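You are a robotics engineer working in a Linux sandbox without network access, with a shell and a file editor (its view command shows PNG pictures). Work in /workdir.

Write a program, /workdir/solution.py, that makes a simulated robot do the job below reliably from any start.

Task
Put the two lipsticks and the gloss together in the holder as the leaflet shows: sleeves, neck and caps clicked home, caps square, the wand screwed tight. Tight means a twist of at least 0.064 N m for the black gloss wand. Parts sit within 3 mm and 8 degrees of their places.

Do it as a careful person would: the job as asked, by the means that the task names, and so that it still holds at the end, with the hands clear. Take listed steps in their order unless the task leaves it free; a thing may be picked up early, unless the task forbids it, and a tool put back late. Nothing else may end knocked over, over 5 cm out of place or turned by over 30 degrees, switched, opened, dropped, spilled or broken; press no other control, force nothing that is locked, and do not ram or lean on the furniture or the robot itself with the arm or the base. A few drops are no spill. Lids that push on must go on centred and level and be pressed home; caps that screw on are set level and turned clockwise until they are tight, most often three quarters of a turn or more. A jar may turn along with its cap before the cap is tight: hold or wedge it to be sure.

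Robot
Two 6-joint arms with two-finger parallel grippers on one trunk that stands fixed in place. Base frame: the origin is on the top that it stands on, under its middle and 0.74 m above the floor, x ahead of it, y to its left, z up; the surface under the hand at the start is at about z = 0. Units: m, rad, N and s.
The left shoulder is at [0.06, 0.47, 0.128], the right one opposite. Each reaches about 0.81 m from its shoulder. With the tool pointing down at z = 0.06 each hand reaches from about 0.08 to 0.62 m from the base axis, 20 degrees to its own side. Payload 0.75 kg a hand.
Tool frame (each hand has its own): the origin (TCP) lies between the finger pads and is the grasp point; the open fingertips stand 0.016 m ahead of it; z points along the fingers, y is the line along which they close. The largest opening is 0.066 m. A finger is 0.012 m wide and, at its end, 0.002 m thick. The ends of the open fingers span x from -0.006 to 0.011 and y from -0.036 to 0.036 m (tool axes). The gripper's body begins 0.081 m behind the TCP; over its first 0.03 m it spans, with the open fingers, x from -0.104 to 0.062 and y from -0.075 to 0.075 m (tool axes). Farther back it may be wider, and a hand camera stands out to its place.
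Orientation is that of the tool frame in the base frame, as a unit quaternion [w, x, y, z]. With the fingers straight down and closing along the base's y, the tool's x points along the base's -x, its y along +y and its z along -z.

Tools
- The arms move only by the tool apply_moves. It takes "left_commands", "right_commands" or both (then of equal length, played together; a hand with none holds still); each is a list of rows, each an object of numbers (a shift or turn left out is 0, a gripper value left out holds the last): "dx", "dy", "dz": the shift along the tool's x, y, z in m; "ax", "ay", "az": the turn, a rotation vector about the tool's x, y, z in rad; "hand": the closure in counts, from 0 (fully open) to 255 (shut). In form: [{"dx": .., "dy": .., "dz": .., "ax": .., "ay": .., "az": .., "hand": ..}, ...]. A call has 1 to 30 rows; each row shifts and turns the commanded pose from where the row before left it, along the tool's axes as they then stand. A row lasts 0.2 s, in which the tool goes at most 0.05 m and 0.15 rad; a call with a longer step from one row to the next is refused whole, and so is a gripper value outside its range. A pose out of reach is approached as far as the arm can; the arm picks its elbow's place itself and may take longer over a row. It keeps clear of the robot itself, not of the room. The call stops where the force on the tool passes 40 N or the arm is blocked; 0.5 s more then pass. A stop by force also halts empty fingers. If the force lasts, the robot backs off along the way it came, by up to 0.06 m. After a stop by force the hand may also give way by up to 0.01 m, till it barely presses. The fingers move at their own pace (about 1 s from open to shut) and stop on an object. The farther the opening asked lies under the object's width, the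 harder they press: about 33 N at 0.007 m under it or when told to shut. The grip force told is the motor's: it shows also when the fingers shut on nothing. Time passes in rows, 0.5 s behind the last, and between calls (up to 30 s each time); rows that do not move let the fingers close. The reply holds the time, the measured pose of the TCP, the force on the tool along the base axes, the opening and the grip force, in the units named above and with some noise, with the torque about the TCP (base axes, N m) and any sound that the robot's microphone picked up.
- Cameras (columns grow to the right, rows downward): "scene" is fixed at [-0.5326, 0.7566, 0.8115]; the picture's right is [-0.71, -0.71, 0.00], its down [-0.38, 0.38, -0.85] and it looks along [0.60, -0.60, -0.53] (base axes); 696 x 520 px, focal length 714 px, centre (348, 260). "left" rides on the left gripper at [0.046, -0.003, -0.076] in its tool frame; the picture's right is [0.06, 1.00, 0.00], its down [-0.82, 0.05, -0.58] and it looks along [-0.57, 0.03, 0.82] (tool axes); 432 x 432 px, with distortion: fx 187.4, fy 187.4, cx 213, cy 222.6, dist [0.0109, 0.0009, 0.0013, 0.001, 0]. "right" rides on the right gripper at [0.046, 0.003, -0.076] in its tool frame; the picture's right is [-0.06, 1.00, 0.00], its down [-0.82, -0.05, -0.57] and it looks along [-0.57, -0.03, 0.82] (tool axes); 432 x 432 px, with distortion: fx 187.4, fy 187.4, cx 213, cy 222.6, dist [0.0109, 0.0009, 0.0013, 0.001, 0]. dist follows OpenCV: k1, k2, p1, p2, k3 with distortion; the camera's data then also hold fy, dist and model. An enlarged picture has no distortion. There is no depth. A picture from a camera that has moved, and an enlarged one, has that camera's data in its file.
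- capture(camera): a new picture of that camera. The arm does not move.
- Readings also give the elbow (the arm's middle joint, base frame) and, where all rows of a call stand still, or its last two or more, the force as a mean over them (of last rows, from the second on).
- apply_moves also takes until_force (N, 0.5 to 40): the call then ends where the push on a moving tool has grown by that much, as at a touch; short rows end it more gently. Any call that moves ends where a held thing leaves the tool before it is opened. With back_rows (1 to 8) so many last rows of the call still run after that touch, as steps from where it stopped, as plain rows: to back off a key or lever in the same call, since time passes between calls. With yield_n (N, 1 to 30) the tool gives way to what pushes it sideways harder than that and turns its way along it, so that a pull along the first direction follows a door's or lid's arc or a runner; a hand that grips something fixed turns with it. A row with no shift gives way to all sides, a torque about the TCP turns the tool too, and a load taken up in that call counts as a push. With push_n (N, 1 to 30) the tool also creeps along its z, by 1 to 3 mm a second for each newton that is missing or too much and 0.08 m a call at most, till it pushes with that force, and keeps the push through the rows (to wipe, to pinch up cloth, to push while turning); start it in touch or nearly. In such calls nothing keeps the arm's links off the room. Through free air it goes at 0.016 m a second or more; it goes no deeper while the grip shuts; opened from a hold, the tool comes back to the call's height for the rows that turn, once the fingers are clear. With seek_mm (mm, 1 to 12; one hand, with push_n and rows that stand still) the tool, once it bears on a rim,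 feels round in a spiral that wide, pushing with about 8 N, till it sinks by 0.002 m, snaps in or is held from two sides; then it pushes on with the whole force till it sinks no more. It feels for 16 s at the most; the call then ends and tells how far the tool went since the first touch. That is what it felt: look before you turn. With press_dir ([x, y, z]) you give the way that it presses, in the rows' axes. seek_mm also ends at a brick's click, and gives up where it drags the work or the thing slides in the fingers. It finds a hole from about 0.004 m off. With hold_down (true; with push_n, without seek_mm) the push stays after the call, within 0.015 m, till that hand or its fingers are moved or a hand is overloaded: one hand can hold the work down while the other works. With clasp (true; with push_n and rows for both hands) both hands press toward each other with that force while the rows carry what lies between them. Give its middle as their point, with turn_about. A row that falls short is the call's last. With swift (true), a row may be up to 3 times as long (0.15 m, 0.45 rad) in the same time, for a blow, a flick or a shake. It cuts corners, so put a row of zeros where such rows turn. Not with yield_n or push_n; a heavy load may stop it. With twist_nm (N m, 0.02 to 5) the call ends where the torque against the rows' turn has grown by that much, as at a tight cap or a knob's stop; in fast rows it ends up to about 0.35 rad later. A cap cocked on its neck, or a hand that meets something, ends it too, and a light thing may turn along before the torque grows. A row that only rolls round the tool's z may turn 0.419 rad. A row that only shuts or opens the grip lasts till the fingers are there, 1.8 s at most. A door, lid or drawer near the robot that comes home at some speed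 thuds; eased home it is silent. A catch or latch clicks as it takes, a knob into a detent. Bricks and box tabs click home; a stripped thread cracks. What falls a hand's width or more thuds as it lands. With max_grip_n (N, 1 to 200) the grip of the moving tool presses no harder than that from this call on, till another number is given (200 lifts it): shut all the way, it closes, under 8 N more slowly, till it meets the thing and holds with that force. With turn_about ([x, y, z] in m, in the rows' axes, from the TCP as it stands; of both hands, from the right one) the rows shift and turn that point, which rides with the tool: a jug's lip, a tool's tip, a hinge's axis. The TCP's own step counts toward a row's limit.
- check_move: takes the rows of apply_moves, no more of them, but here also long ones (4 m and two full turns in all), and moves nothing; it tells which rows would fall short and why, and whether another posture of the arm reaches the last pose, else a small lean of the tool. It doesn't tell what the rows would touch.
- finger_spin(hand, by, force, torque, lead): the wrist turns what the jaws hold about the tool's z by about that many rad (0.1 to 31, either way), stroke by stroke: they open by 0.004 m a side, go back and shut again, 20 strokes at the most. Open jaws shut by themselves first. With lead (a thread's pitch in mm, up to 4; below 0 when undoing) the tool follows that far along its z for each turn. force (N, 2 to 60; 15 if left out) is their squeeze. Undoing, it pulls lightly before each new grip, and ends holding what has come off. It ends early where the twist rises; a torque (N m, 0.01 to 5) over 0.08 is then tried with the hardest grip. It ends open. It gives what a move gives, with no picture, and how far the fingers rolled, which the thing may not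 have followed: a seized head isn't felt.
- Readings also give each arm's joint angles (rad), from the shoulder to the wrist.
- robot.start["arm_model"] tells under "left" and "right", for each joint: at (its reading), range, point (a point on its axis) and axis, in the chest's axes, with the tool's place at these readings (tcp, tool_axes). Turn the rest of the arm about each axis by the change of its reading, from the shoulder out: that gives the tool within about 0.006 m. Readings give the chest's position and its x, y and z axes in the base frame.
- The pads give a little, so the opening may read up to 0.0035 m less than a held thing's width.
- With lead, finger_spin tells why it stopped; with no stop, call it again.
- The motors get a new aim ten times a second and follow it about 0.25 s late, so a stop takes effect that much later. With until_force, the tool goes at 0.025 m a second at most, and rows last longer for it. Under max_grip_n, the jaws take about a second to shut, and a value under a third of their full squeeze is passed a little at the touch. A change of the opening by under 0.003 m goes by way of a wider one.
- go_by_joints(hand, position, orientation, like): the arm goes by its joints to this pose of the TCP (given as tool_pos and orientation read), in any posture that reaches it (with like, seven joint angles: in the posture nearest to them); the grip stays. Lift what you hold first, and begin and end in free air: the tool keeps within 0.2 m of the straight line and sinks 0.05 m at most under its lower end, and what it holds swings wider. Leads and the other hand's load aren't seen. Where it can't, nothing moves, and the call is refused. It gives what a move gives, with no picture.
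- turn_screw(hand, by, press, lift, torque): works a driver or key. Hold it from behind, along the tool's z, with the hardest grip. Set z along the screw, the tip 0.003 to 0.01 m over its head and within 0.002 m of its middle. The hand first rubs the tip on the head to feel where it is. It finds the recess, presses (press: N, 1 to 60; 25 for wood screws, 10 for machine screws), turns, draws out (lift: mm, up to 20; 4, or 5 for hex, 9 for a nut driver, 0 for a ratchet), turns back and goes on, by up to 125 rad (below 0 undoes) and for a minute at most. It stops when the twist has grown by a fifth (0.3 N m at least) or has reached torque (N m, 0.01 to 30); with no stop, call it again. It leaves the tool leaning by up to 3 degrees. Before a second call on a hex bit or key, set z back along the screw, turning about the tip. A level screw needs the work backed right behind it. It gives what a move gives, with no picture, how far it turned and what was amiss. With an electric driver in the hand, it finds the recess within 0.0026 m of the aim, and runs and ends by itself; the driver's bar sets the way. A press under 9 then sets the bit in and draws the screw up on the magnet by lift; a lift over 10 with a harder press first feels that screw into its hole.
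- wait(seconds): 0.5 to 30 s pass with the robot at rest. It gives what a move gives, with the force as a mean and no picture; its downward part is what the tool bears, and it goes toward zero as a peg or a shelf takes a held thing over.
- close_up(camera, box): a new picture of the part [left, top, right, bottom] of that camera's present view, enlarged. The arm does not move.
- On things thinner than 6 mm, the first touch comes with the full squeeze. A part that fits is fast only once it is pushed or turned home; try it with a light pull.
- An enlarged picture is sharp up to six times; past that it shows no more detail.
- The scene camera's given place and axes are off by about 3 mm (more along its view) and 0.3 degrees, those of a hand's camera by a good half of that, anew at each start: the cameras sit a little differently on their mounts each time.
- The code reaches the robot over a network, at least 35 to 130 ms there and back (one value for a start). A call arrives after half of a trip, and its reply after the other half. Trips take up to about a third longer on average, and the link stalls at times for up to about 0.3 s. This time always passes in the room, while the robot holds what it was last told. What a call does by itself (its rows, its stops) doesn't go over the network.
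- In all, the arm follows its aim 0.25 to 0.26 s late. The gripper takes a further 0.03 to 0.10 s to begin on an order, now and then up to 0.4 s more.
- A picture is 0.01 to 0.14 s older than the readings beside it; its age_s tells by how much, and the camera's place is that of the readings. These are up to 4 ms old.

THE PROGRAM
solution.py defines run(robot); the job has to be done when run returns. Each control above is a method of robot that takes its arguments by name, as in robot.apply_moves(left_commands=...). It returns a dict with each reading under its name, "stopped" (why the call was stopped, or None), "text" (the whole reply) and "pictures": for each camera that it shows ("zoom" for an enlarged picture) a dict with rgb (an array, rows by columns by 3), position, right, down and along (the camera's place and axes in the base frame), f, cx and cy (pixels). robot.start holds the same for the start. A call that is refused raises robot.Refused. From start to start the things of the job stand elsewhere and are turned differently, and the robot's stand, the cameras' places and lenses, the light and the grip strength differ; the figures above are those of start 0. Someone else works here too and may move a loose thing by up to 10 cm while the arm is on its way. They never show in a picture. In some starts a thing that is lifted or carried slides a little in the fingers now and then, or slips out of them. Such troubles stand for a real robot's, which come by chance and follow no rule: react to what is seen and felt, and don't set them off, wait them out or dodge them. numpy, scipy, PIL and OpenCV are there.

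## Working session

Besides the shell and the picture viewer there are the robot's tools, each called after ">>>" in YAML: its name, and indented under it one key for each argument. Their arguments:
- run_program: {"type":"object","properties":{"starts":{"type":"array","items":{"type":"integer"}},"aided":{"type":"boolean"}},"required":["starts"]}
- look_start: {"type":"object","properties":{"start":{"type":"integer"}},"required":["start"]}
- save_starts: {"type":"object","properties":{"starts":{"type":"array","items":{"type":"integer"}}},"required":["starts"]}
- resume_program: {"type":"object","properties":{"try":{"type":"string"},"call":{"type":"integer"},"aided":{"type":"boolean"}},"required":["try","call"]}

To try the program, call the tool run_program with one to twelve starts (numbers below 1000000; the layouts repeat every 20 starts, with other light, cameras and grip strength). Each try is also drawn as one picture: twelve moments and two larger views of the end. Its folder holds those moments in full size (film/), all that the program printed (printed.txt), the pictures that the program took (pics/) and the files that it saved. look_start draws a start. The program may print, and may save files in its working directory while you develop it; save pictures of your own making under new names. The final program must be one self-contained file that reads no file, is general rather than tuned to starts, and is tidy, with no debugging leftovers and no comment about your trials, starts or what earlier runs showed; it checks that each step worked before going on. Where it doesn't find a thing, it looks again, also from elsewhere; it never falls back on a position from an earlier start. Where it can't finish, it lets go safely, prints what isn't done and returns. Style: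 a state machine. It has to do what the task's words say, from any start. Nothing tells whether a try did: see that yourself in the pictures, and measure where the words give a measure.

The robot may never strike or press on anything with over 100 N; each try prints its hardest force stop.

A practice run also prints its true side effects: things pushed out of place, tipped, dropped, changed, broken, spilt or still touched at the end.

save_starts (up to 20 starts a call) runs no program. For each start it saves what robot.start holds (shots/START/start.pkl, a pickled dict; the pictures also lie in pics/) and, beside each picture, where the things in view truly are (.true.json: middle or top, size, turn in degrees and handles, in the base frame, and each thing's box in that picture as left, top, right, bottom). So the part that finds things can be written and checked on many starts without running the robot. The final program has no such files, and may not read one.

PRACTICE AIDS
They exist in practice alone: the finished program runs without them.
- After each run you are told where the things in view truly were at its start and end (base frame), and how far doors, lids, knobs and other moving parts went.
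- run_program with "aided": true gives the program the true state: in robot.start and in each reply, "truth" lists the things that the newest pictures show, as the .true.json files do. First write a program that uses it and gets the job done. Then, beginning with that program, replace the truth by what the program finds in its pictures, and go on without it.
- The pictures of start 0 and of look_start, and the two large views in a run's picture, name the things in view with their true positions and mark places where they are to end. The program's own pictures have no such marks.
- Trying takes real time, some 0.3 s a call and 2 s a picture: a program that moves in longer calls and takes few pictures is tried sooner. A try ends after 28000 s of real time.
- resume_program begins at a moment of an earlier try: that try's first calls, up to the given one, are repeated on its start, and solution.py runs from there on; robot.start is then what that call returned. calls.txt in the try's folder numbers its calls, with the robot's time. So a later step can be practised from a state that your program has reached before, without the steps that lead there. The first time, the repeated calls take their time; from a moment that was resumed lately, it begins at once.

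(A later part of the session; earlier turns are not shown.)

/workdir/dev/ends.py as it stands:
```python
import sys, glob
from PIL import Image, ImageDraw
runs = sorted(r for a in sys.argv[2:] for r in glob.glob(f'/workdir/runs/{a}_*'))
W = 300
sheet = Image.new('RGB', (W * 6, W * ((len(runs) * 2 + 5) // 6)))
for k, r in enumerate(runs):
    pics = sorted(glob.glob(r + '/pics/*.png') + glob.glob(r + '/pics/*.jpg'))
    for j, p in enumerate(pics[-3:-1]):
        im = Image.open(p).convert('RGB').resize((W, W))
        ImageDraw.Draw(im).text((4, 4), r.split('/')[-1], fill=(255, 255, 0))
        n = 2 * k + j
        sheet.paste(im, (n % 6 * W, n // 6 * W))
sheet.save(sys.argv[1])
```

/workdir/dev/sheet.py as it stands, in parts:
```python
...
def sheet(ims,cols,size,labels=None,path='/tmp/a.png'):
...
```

View /tmp/ends2.png

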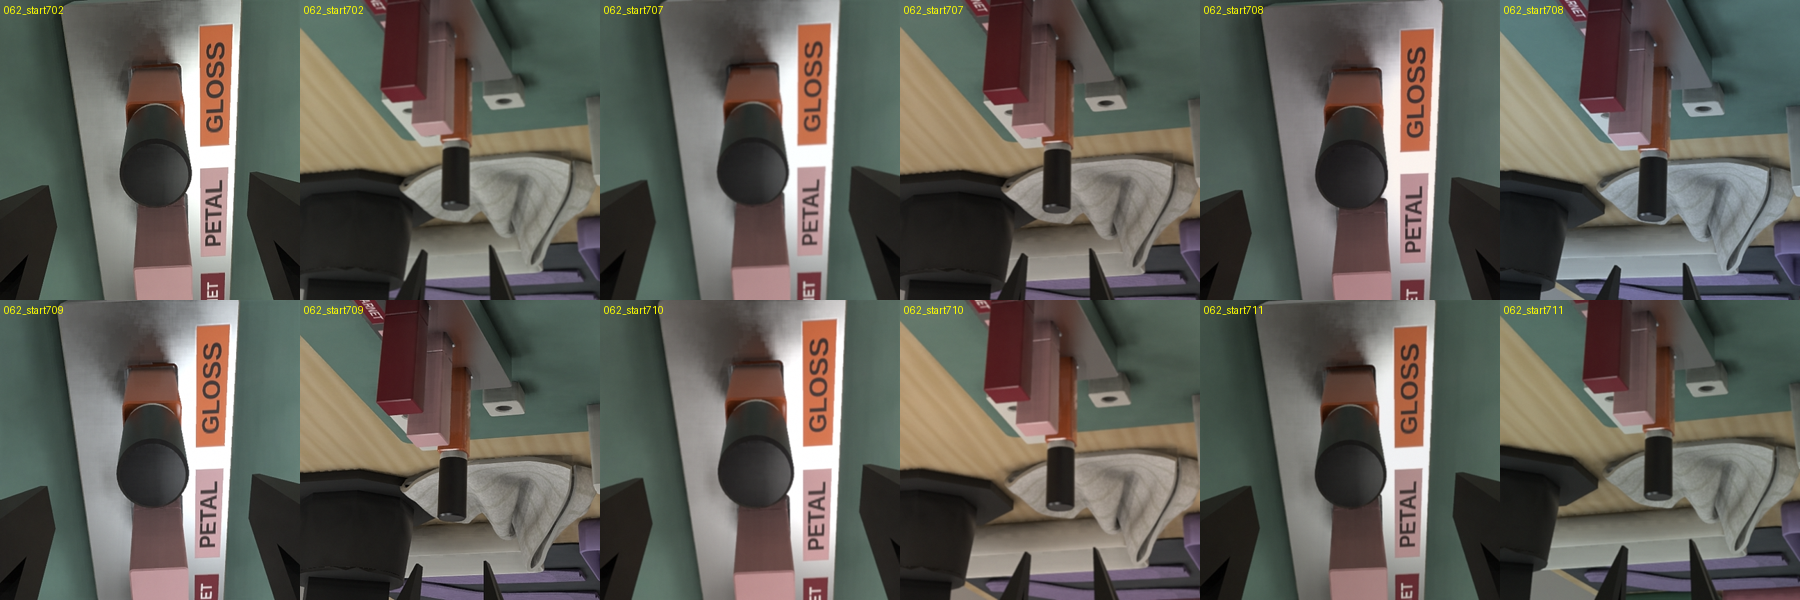

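>>> run_program:
  starts: [713,714,8344,27515,51237,90461]

```text
start 713: the program ran to its end; ended at 578 s after 488 calls; force stops 0; side effects: none; picture: runs/063_start713/film.png
truly, at the start (base frame, m): garnet lipstick case middle [0.207, -0.025, 0.02], turned -39.0 degrees; garnet lipstick bullet middle [0.138, -0.038, 0.018], turned -73.0 degrees; petal lipstick case middle [0.436, 0.011, 0.012], turned -66.0 degrees; petal lipstick bullet middle [0.223, 0.075, 0.026], turned -167.0 degrees; coral gloss tube middle [0.276, -0.199, 0.041], turned -79.0 degrees; gold twist sleeve middle [0.161, -0.084, 0.024], turned -179.0 degrees; garnet lipstick cap middle [0.247, 0.329, 0.026], turned -146.0 degrees; silver twist sleeve middle [0.378, -0.036, 0.032], turned -55.0 degrees; petal lipstick cap middle [0.15, 0.141, 0.026], turned 120.0 degrees; white wiper neck middle [0.183, 0.085, 0.019], turned -53.0 degrees; black gloss wand middle [0.38, -0.225, 0.06], turned 90.0 degrees; steel lipstick holder middle [0.29, -0.01, 0.019], turned -90.0 degrees; green work board middle [0.3, -0.01, 0.035], turned -90.0 degrees; lip set leaflet middle [0.565, -0.01, 0.133], turned -90.0 degrees; white wash cloth middle [0.255, -0.442, 0.019]
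truly, at the end (base frame, m): garnet lipstick case middle [0.29, 0.048, 0.03], turned 0.0 degrees; petal lipstick case middle [0.29, -0.01, 0.03], turned 0.0 degrees; petal lipstick bullet middle [0.29, -0.01, 0.07], turned -114.0 degrees; coral gloss tube middle [0.29, -0.068, 0.051], turned -92.0 degrees; garnet lipstick cap middle [0.29, 0.048, 0.068], turned -89.0 degrees; silver twist sleeve middle [0.29, -0.01, 0.048], turned -102.0 degrees; petal lipstick cap middle [0.29, -0.01, 0.068], turned 180.0 degrees; black gloss wand middle [0.29, -0.068, 0.078], turned -36.0 degrees; white wash cloth middle [0.255, -0.442, 0.019]; lilac tray middle [0.39, -0.705, 0.018], turned -90.0 degrees
The set is together.

start 714: the program ran to its end; ended at 729 s after 573 calls; force stops 0; side effects: none; picture: runs/063_start714/film.png
truly, at the start (base frame, m): garnet lipstick case middle [0.275, 0.0, 0.02], turned 57.0 degrees; garnet lipstick bullet middle [0.311, -0.32, 0.018], turned -53.0 degrees; petal lipstick case middle [0.425, 0.116, 0.02], turned 124.0 degrees; petal lipstick bullet middle [0.429, -0.002, 0.026], turned -38.0 degrees; coral gloss tube middle [0.183, -0.258, 0.01], turned -75.0 degrees; gold twist sleeve middle [0.383, 0.215, 0.032], turned 49.0 degrees; garnet lipstick cap middle [0.202, -0.005, 0.026], turned -35.0 degrees; silver twist sleeve middle [0.248, -0.061, 0.032], turned -63.0 degrees; petal lipstick cap middle [0.494, 0.117, 0.017], turned 90.0 degrees; white wiper neck middle [0.125, -0.27, 0.011], turned -19.0 degrees; black gloss wand middle [0.43, -0.225, 0.06], turned 90.0 degrees; steel lipstick holder middle [0.34, -0.01, 0.019], turned -90.0 degrees; green work board middle [0.35, -0.01, 0.035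], turned -90.0 degrees; lip set leaflet middle [0.615, 0.03, 0.133], turned -89.0 degrees; white wash cloth middle [0.305, -0.442, 0.019]
truly, at the end (base frame, m): garnet lipstick case middle [0.34, 0.048, 0.03], turned 90.0 degrees; petal lipstick case middle [0.34, -0.01, 0.03], turned -180.0 degrees; petal lipstick bullet middle [0.34, -0.01, 0.07], turned -78.0 degrees; coral gloss tube middle [0.34, -0.068, 0.051], turned -2.0 degrees; gold twist sleeve middle [0.34, 0.048, 0.048], turned 80.0 degrees; garnet lipstick cap middle [0.34, 0.048, 0.068], turned 0.0 degrees; silver twist sleeve middle [0.34, -0.01, 0.048], turned -118.0 degrees; petal lipstick cap middle [0.34, -0.01, 0.068], turned 91.0 degrees; black gloss wand middle [0.34, -0.068, 0.078], turned -36.0 degrees; white wash cloth middle [0.305, -0.442, 0.019]; lilac tray middle [0.44, -0.705, 0.018], turned -90.0 degrees; lip set leaflet middle [0.615, 0.03, 0.133], turned -89.0 degrees
The set is together.

start 8344: the program ran to its end; ended at 660 s after 563 calls; force stops 0; side effects: none; picture: runs/063_start8344/film.png
truly, at the start (base frame, m): garnet lipstick case middle [0.188, -0.183, 0.02], turned -128.0 degrees; garnet lipstick bullet middle [0.322, -0.354, 0.018], turned -170.0 degrees; petal lipstick case middle [0.396, 0.235, 0.011], turned -9.0 degrees; petal lipstick bullet middle [0.371, -0.065, 0.026], turned -130.0 degrees; coral gloss tube middle [0.438, -0.043, 0.033], turned 136.0 degrees; gold twist sleeve middle [0.366, 0.027, 0.032], turned 17.0 degrees; garnet lipstick cap middle [0.036, 0.105, 0.026], turned 106.0 degrees; silver twist sleeve middle [0.148, 0.098, 0.024], turned 22.0 degrees; petal lipstick cap middle [0.356, -0.018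, 0.034], turned 155.0 degrees; white wiper neck middle [0.146, 0.025, 0.011], turned -112.0 degrees; black gloss wand middle [0.38, -0.275, 0.06], turned 90.0 degrees; steel lipstick holder middle [0.29, -0.06, 0.019], turned -90.0 degrees; green work board middle [0.3, -0.06, 0.035], turned -90.0 degrees; lip set leaflet middle [0.566, -0.064, 0.133], turned -90.0 degrees; white wash cloth middle [0.255, -0.492, 0.019]
truly, at the end (base frame, m): garnet lipstick case middle [0.29, -0.002, 0.03], turned 90.0 degrees; petal lipstick case middle [0.29, -0.06, 0.03], turned 180.0 degrees; petal lipstick bullet middle [0.291, -0.06, 0.07], turned 175.0 degrees; coral gloss tube middle [0.29, -0.118, 0.051], turned 88.0 degrees; gold twist sleeve middle [0.29, -0.002, 0.048], turned 64.0 degrees; garnet lipstick cap middle [0.29, -0.002, 0.068], turned 180.0 degrees; petal lipstick cap middle [0.29, -0.06, 0.068], turned 89.0 degrees; black gloss wand middle [0.29, -0.118, 0.078], turned -1.0 degrees; white wash cloth middle [0.255, -0.492, 0.019]; lilac tray middle [0.39, -0.755, 0.018], turned -90.0 degrees
The set is together.

start 27515: the program ran to its end; ended at 964 s after 741 calls; force stops 0; side effects: none; picture: runs/063_start27515/film.png
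truly, at the start (base frame, m): garnet lipstick case middle [0.447, -0.055, 0.011], turned 66.0 degrees; garnet lipstick bullet middle [0.358, -0.302, 0.006], turned 180.0 degrees; petal lipstick case middle [0.384, 0.293, 0.012], turned -156.0 degrees; petal lipstick bullet middle [0.403, -0.142, 0.026], turned 96.0 degrees; coral gloss tube middle [0.265, -0.344, 0.033], turned 113.0 degrees; gold twist sleeve middle [0.15, 0.079, 0.024], turned -138.0 degrees; garnet lipstick cap middle [0.196, 0.054, 0.034], turned -129.0 degrees; silver twist sleeve middle [0.445, 0.076, 0.024], turned -78.0 degrees; petal lipstick cap middle [0.136, 0.219, 0.026], turned -92.0 degrees; white wiper neck middle [0.421, -0.357, 0.008], turned 129.0 degrees; black gloss wand middle [0.38, -0.225, 0.06], turned 90.0 degrees; steel lipstick holder middle [0.29, -0.01, 0.019], turned -90.0 degrees; green work board middle [0.3, -0.01, 0.035], turned -90.0 degrees; lip set leaflet middle [0.565, -0.01, 0.133], turned -90.0 degrees; white wash cloth middle [0.255, -0.442, 0.019]
truly, at the end (base frame, m): garnet lipstick case middle [0.29, 0.047, 0.03], turned 0.0 degrees; petal lipstick case middle [0.29, -0.01, 0.03], turned -90.0 degrees; petal lipstick bullet middle [0.29, -0.01, 0.07], turned 66.0 degrees; coral gloss tube middle [0.29, -0.068, 0.051], turned 88.0 degrees; garnet lipstick cap middle [0.29, 0.047, 0.068], turned -90.0 degrees; silver twist sleeve middle [0.29, -0.01, 0.048], turned 65.0 degrees; petal lipstick cap middle [0.29, -0.01, 0.068], turned 0.0 degrees; black gloss wand middle [0.29, -0.068, 0.078], turned -27.0 degrees; white wash cloth middle [0.255, -0.442, 0.019]; lilac tray middle [0.39, -0.705, 0.018], turned -90.0 degrees
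The set is together.

start 51237: the program ran to its end; ended at 602 s after 509 calls; force stops 0; side effects: none; picture: runs/063_start51237/film.png
truly, at the start (base frame, m): garnet lipstick case middle [0.154, 0.286, 0.012], turned -157.0 degrees; garnet lipstick bullet middle [0.406, -0.077, 0.026], turned -122.0 degrees; petal lipstick case middle [0.187, 0.073, 0.02], turned 154.0 degrees; petal lipstick bullet middle [0.376, -0.074, 0.026], turned 178.0 degrees; coral gloss tube middle [0.143, -0.012, 0.033], turned 81.0 degrees; gold twist sleeve middle [0.461, 0.235, 0.024], turned -44.0 degrees; garnet lipstick cap middle [0.253, 0.209, 0.034], turned 49.0 degrees; silver twist sleeve middle [0.403, 0.297, 0.024], turned 50.0 degrees; petal lipstick cap middle [0.197, 0.001, 0.034], turned -96.0 degrees; white wiper neck middle [0.373, 0.038, 0.019], turned -33.0 degrees; black gloss wand middle [0.38, -0.225, 0.06], turned 90.0 degrees; steel lipstick holder middle [0.29, -0.01, 0.019], turned -90.0 degrees; green work board middle [0.3, -0.01, 0.035], turned -90.0 degrees; lip set leaflet middle [0.555, -0.049, 0.133], turned -92.0 degrees
truly, at the end (base frame, m): garnet lipstick case middle [0.29, 0.048, 0.03], turned -90.0 degrees; garnet lipstick bullet middle [0.29, 0.047, 0.07], turned -149.0 degrees; petal lipstick case middle [0.29, -0.01, 0.03], turned 90.0 degrees; petal lipstick bullet middle [0.29, -0.01, 0.07], turned 136.0 degrees; coral gloss tube middle [0.29, -0.068, 0.051], turned -2.0 degrees; gold twist sleeve middle [0.29, 0.048, 0.048], turned -38.0 degrees; garnet lipstick cap middle [0.29, 0.048, 0.068], turned 90.0 degrees; silver twist sleeve middle [0.29, -0.01, 0.048], turned 69.0 degrees; petal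 lipstick cap middle [0.29, -0.01, 0.068], turned 180.0 degrees; white wiper neck middle [0.29, -0.068, 0.087], turned -88.0 degrees; black gloss wand middle [0.29, -0.068, 0.078], turned -37.0 degrees; white wash cloth middle [0.255, -0.442, 0.019]; lilac tray middle [0.39, -0.705, 0.018], turned -90.0 degrees; lip set leaflet middle [0.555, -0.049, 0.133], turned -92.0 degrees
The set is together.

start 90461: the program ran to its end; ended at 653 s after 531 calls; force stops 0; side effects: none; picture: runs/063_start90461/film.png
truly, at the start (base frame, m): garnet lipstick case middle [0.384, -0.122, 0.02], turned 41.0 degrees; garnet lipstick bullet middle [0.398, 0.02, 0.026], turned 17.0 degrees; petal lipstick case middle [0.367, -0.074, 0.02], turned 85.0 degrees; petal lipstick bullet middle [0.131, -0.061, 0.018], turned 179.0 degrees; coral gloss tube middle [0.131, -0.28, 0.01], turned 12.0 degrees; gold twist sleeve middle [0.242, 0.225, 0.024], turned -130.0 degrees; garnet lipstick cap middle [0.439, 0.064, 0.026], turned 46.0 degrees; silver twist sleeve middle [0.145, -0.123, 0.008], turned -90.0 degrees; petal lipstick cap middle [0.221, 0.018, 0.034], turned -160.0 degrees; white wiper neck middle [0.321, -0.368, 0.011], turned 6.0 degrees; black gloss wand middle [0.38, -0.275, 0.06], turned 90.0 degrees; steel lipstick holder middle [0.29, -0.06, 0.019], turned -90.0 degrees; green work board middle [0.3, -0.06, 0.035], turned -90.0 degrees; lip set leaflet middle [0.565, -0.06, 0.133], turned -90.0 degrees; white wash cloth middle [0.255, -0.492, 0.019]
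truly, at the end (base frame, m): garnet lipstick case middle [0.29, -0.002, 0.03], turned 0.0 degrees; garnet lipstick bullet middle [0.291, -0.003, 0.07], turned 65.0 degrees; petal lipstick case middle [0.29, -0.06, 0.03], turned 0.0 degrees; coral gloss tube middle [0.29, -0.118, 0.051], turned -92.0 degrees; gold twist sleeve middle [0.29, -0.002, 0.048], turned -86.0 degrees; garnet lipstick cap middle [0.29, -0.002, 0.068], turned -179.0 degrees; petal lipstick cap middle [0.29, -0.06, 0.068], turned 90.0 degrees; black gloss wand middle [0.29, -0.118, 0.078], turned -24.0 degrees; white wash cloth middle [0.255, -0.492, 0.019]
The set is together.
```

```bash
cd /workdir; python3 dev/ends.py /tmp/ends3.png 063; cat > dev/resurveys.py <<'EOF'
import glob, re
for r in sorted(glob.glob('/workdir/runs/06[0-9]_*')):
    rows = [l.split() for l in open(r + '/calls.txt') if l.strip()]
    s = ''.join({'apply_moves': 'm', 'close_up': 'c'}.get(x[3], '?') for x in rows)
    hits = [(m.start() + 1, rows[m.start()][1]) for m in re.finditer(r'(?:m{1,2}ccc){5}', s)]
    print(r.split('/')[-1], len(rows), 'other calls', s.count('?') - 3, 'half-surveys at', hits[2:])
EOF
python3 dev/resurveys.py; cat dev/sheet.py | head -30; ls runs/063_start27515/pics | grep -c png
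```

```text
060_start715 612 other calls 0 half-surveys at []
060_start716 571 other calls 0 half-surveys at [(55, '101.6'), (79, '139.3')]
060_start717 490 other calls 0 half-surveys at []
060_start718 554 other calls 0 half-surveys at [(84, '144.6'), (108, '184.5')]
060_start719 520 other calls 0 half-surveys at []
060_start720 575 other calls 0 half-surveys at [(229, '337.8')]
061_start721 576 other calls 0 half-surveys at [(56, '101.4'), (81, '140.4')]
061_start723 548 other calls 0 half-surveys at []
061_start724 568 other calls 0 half-surveys at [(118, '195.8'), (144, '236.8')]
061_start725 531 other calls 0 half-surveys at []
061_start726 572 other calls 0 half-surveys at [(85, '140.9'), (109, '177.8')]
061_start732 545 other calls 0 half-surveys at []
062_start702 495 other calls 0 half-surveys at []
062_start707 625 other calls 0 half-surveys at [(58, '111.4'), (82, '148.5')]
062_start708 575 other calls 0 half-surveys at [(346, '449.9'), (371, '487.1')]
062_start709 572 other calls 0 half-surveys at [(343, '462.8'), (368, '501.4')]
062_start710 507 other calls 0 half-surveys at []
062_start711 596 other calls 0 half-surveys at []
063_start27515 741 other calls 0 half-surveys at [(309, '428.8'), (334, '466.4')]
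063_start51237 509 other calls 0 half-surveys at []
063_start713 488 other calls 0 half-surveys at []
063_start714 573 other calls 0 half-surveys at []
063_start8344 563 other calls 0 half-surveys at []
063_start90461 531 other calls 0 half-surveys at []
import sys,pickle,numpy as np,cv2
def sheet(ims,cols,size,labels=None,path='/tmp/a.png'):
    rows=(len(ims)+cols-1)//cols
    W,H=(size,size) if np.isscalar(size) else size
    out=np.zeros((rows*H,cols*W,3),np.uint8)
    for i,im in enumerate(ims):
        t=cv2.resize(np.ascontiguousarray(im),(W,H),interpolation=cv2.INTER_AREA if im.shape[1]>W else cv2.INTER_CUBIC)
        if labels: cv2.putText(t,str(labels[i]),(2,12),0,0.42,(255,255,0),1)
        out[i//cols*H:(i//cols+1)*H,i%cols*W:(i%cols+1)*W]=t
    cv2.imwrite(path,out[...,::-1])
225
```

View /tmp/ends3.png

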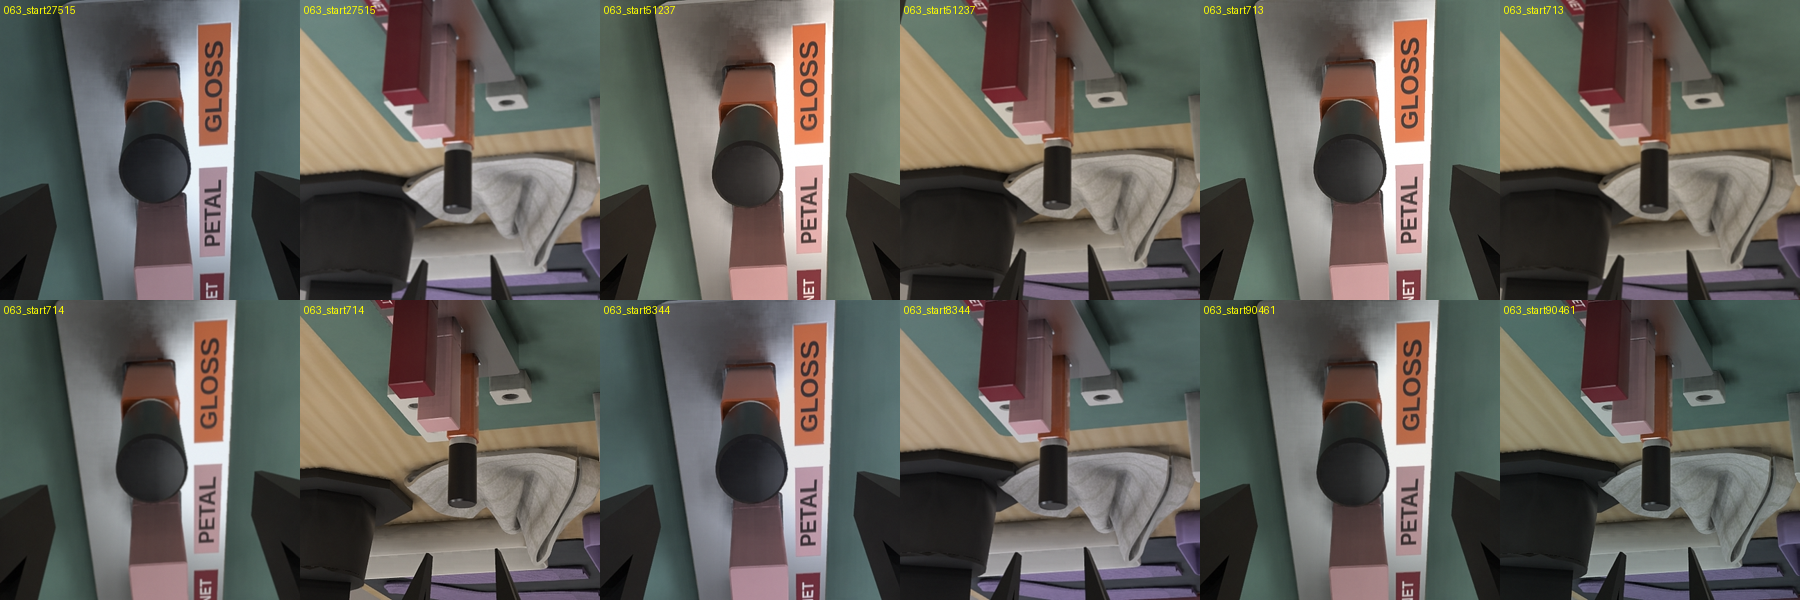

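```bash
cd /workdir; cat > dev/around.py <<'EOF'
import sys, glob, cv2
sys.path.append('/workdir/dev')
from sheet import sheet
r, out = sys.argv[1], sys.argv[2]
spans = [tuple(map(int, a.split('-'))) for a in sys.argv[3:]]
rows = [l.split() for l in open(r + '/calls.txt') if l.strip()]
calls = [x for x in rows if x[3] == 'close_up']
pics = sorted(glob.glob(r + '/pics/*_zoom.png'))
print(len(calls), len(pics))
sel = [(c, p) for c, p in zip(calls, pics) if any(a <= int(c[0]) <= b for a, b in spans)]
sheet([cv2.imread(p)[..., ::-1] for c, p in sel], 8, 230, [f'{c[0]} {c[1]}s' for c, p in sel], out)
print(len(sel))
EOF
python3 dev/around.py runs/063_start27515 /tmp/a.png 235-308 355-470
```

```text
219 219
55
```

View /tmp/a.png

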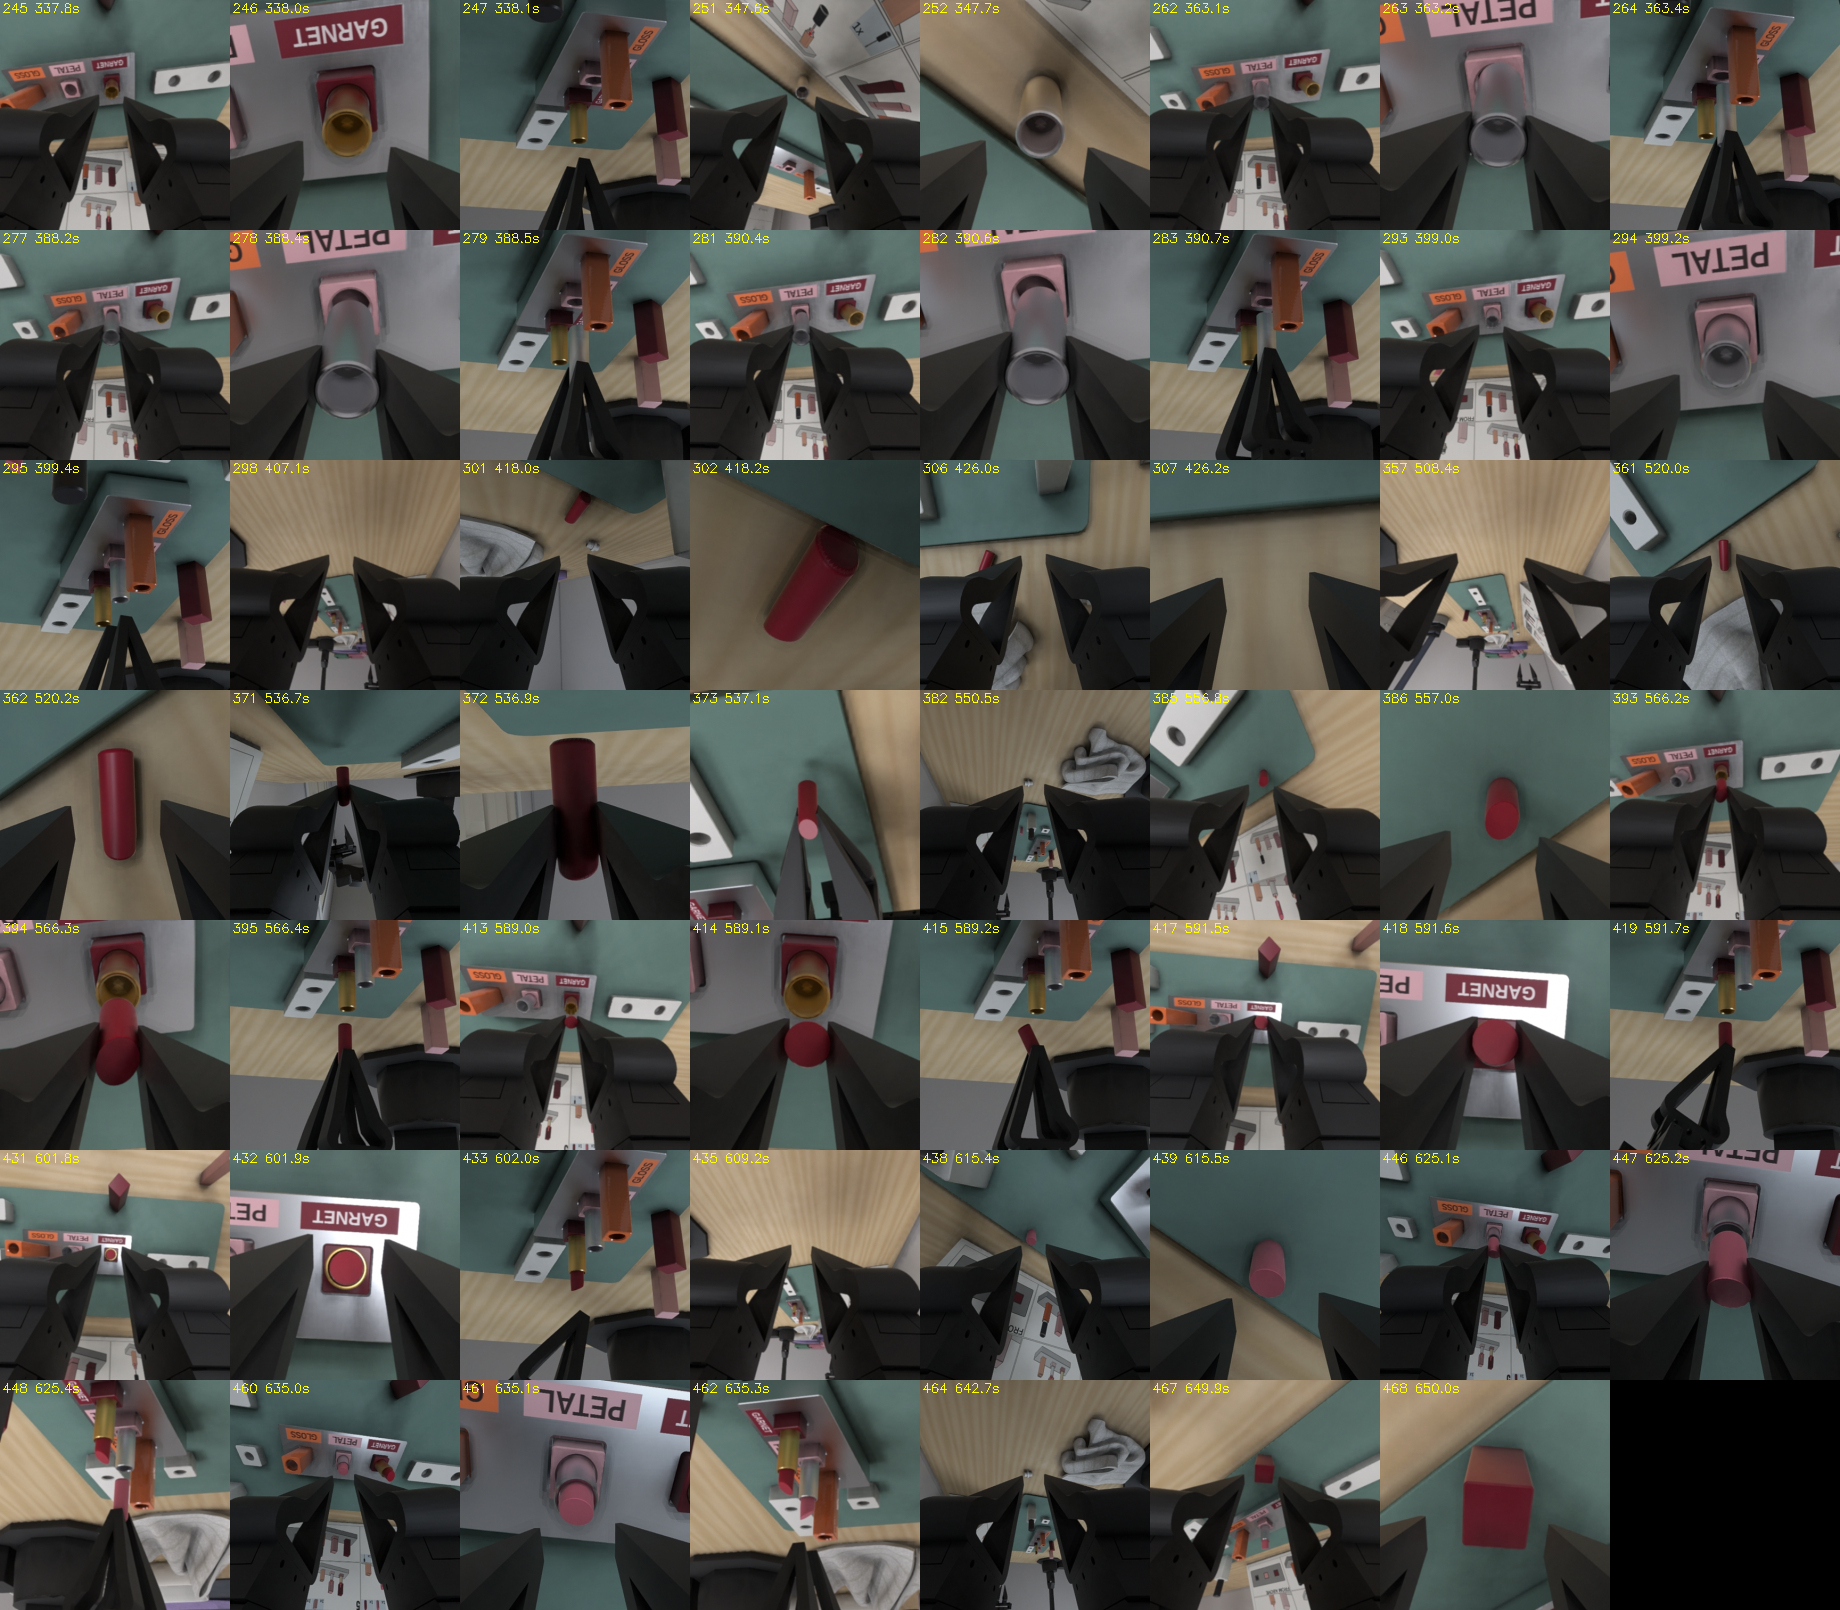

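```bash
cd /workdir; md5sum solution.py runs/063_start90461/solution.py; python3 -m py_compile solution.py && wc -l solution.py; echo "-- file access / truth / debug:"; grep -n -i -E "open\(|pickle|truth|imwrite|\.save|np\.load|trace|debug|TODO:|sleep" solution.py; echo "-- imports and prints:"; grep -n -E "^(import|from) |print\(" solution.py
```

```text
f5b462896d1789e21860be2770898e21  solution.py
f5b462896d1789e21860be2770898e21  runs/063_start90461/solution.py
2157 solution.py
-- file access / truth / debug:
704:        spread = np.sqrt(np.trace(slopes @ np.linalg.solve(known, slopes.T)))
1803:        for part in self.todo:
1818:        if not self.todo:
-- imports and prints:
8:import copy
9:import itertools
10:import re
11:from collections import Counter
12:from dataclasses import dataclass, field
13:from functools import cached_property
15:import cv2
16:import numpy as np
17:from scipy import ndimage
18:from scipy.spatial.transform import Rotation
1767:                print(f"Interrupted: {trouble}")
1769:        print(f"Not done: {', '.join(part.name for part in self.todo)}." if self.todo else "The set is together.")
1989:            print("The wiper neck has come loose.")
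```

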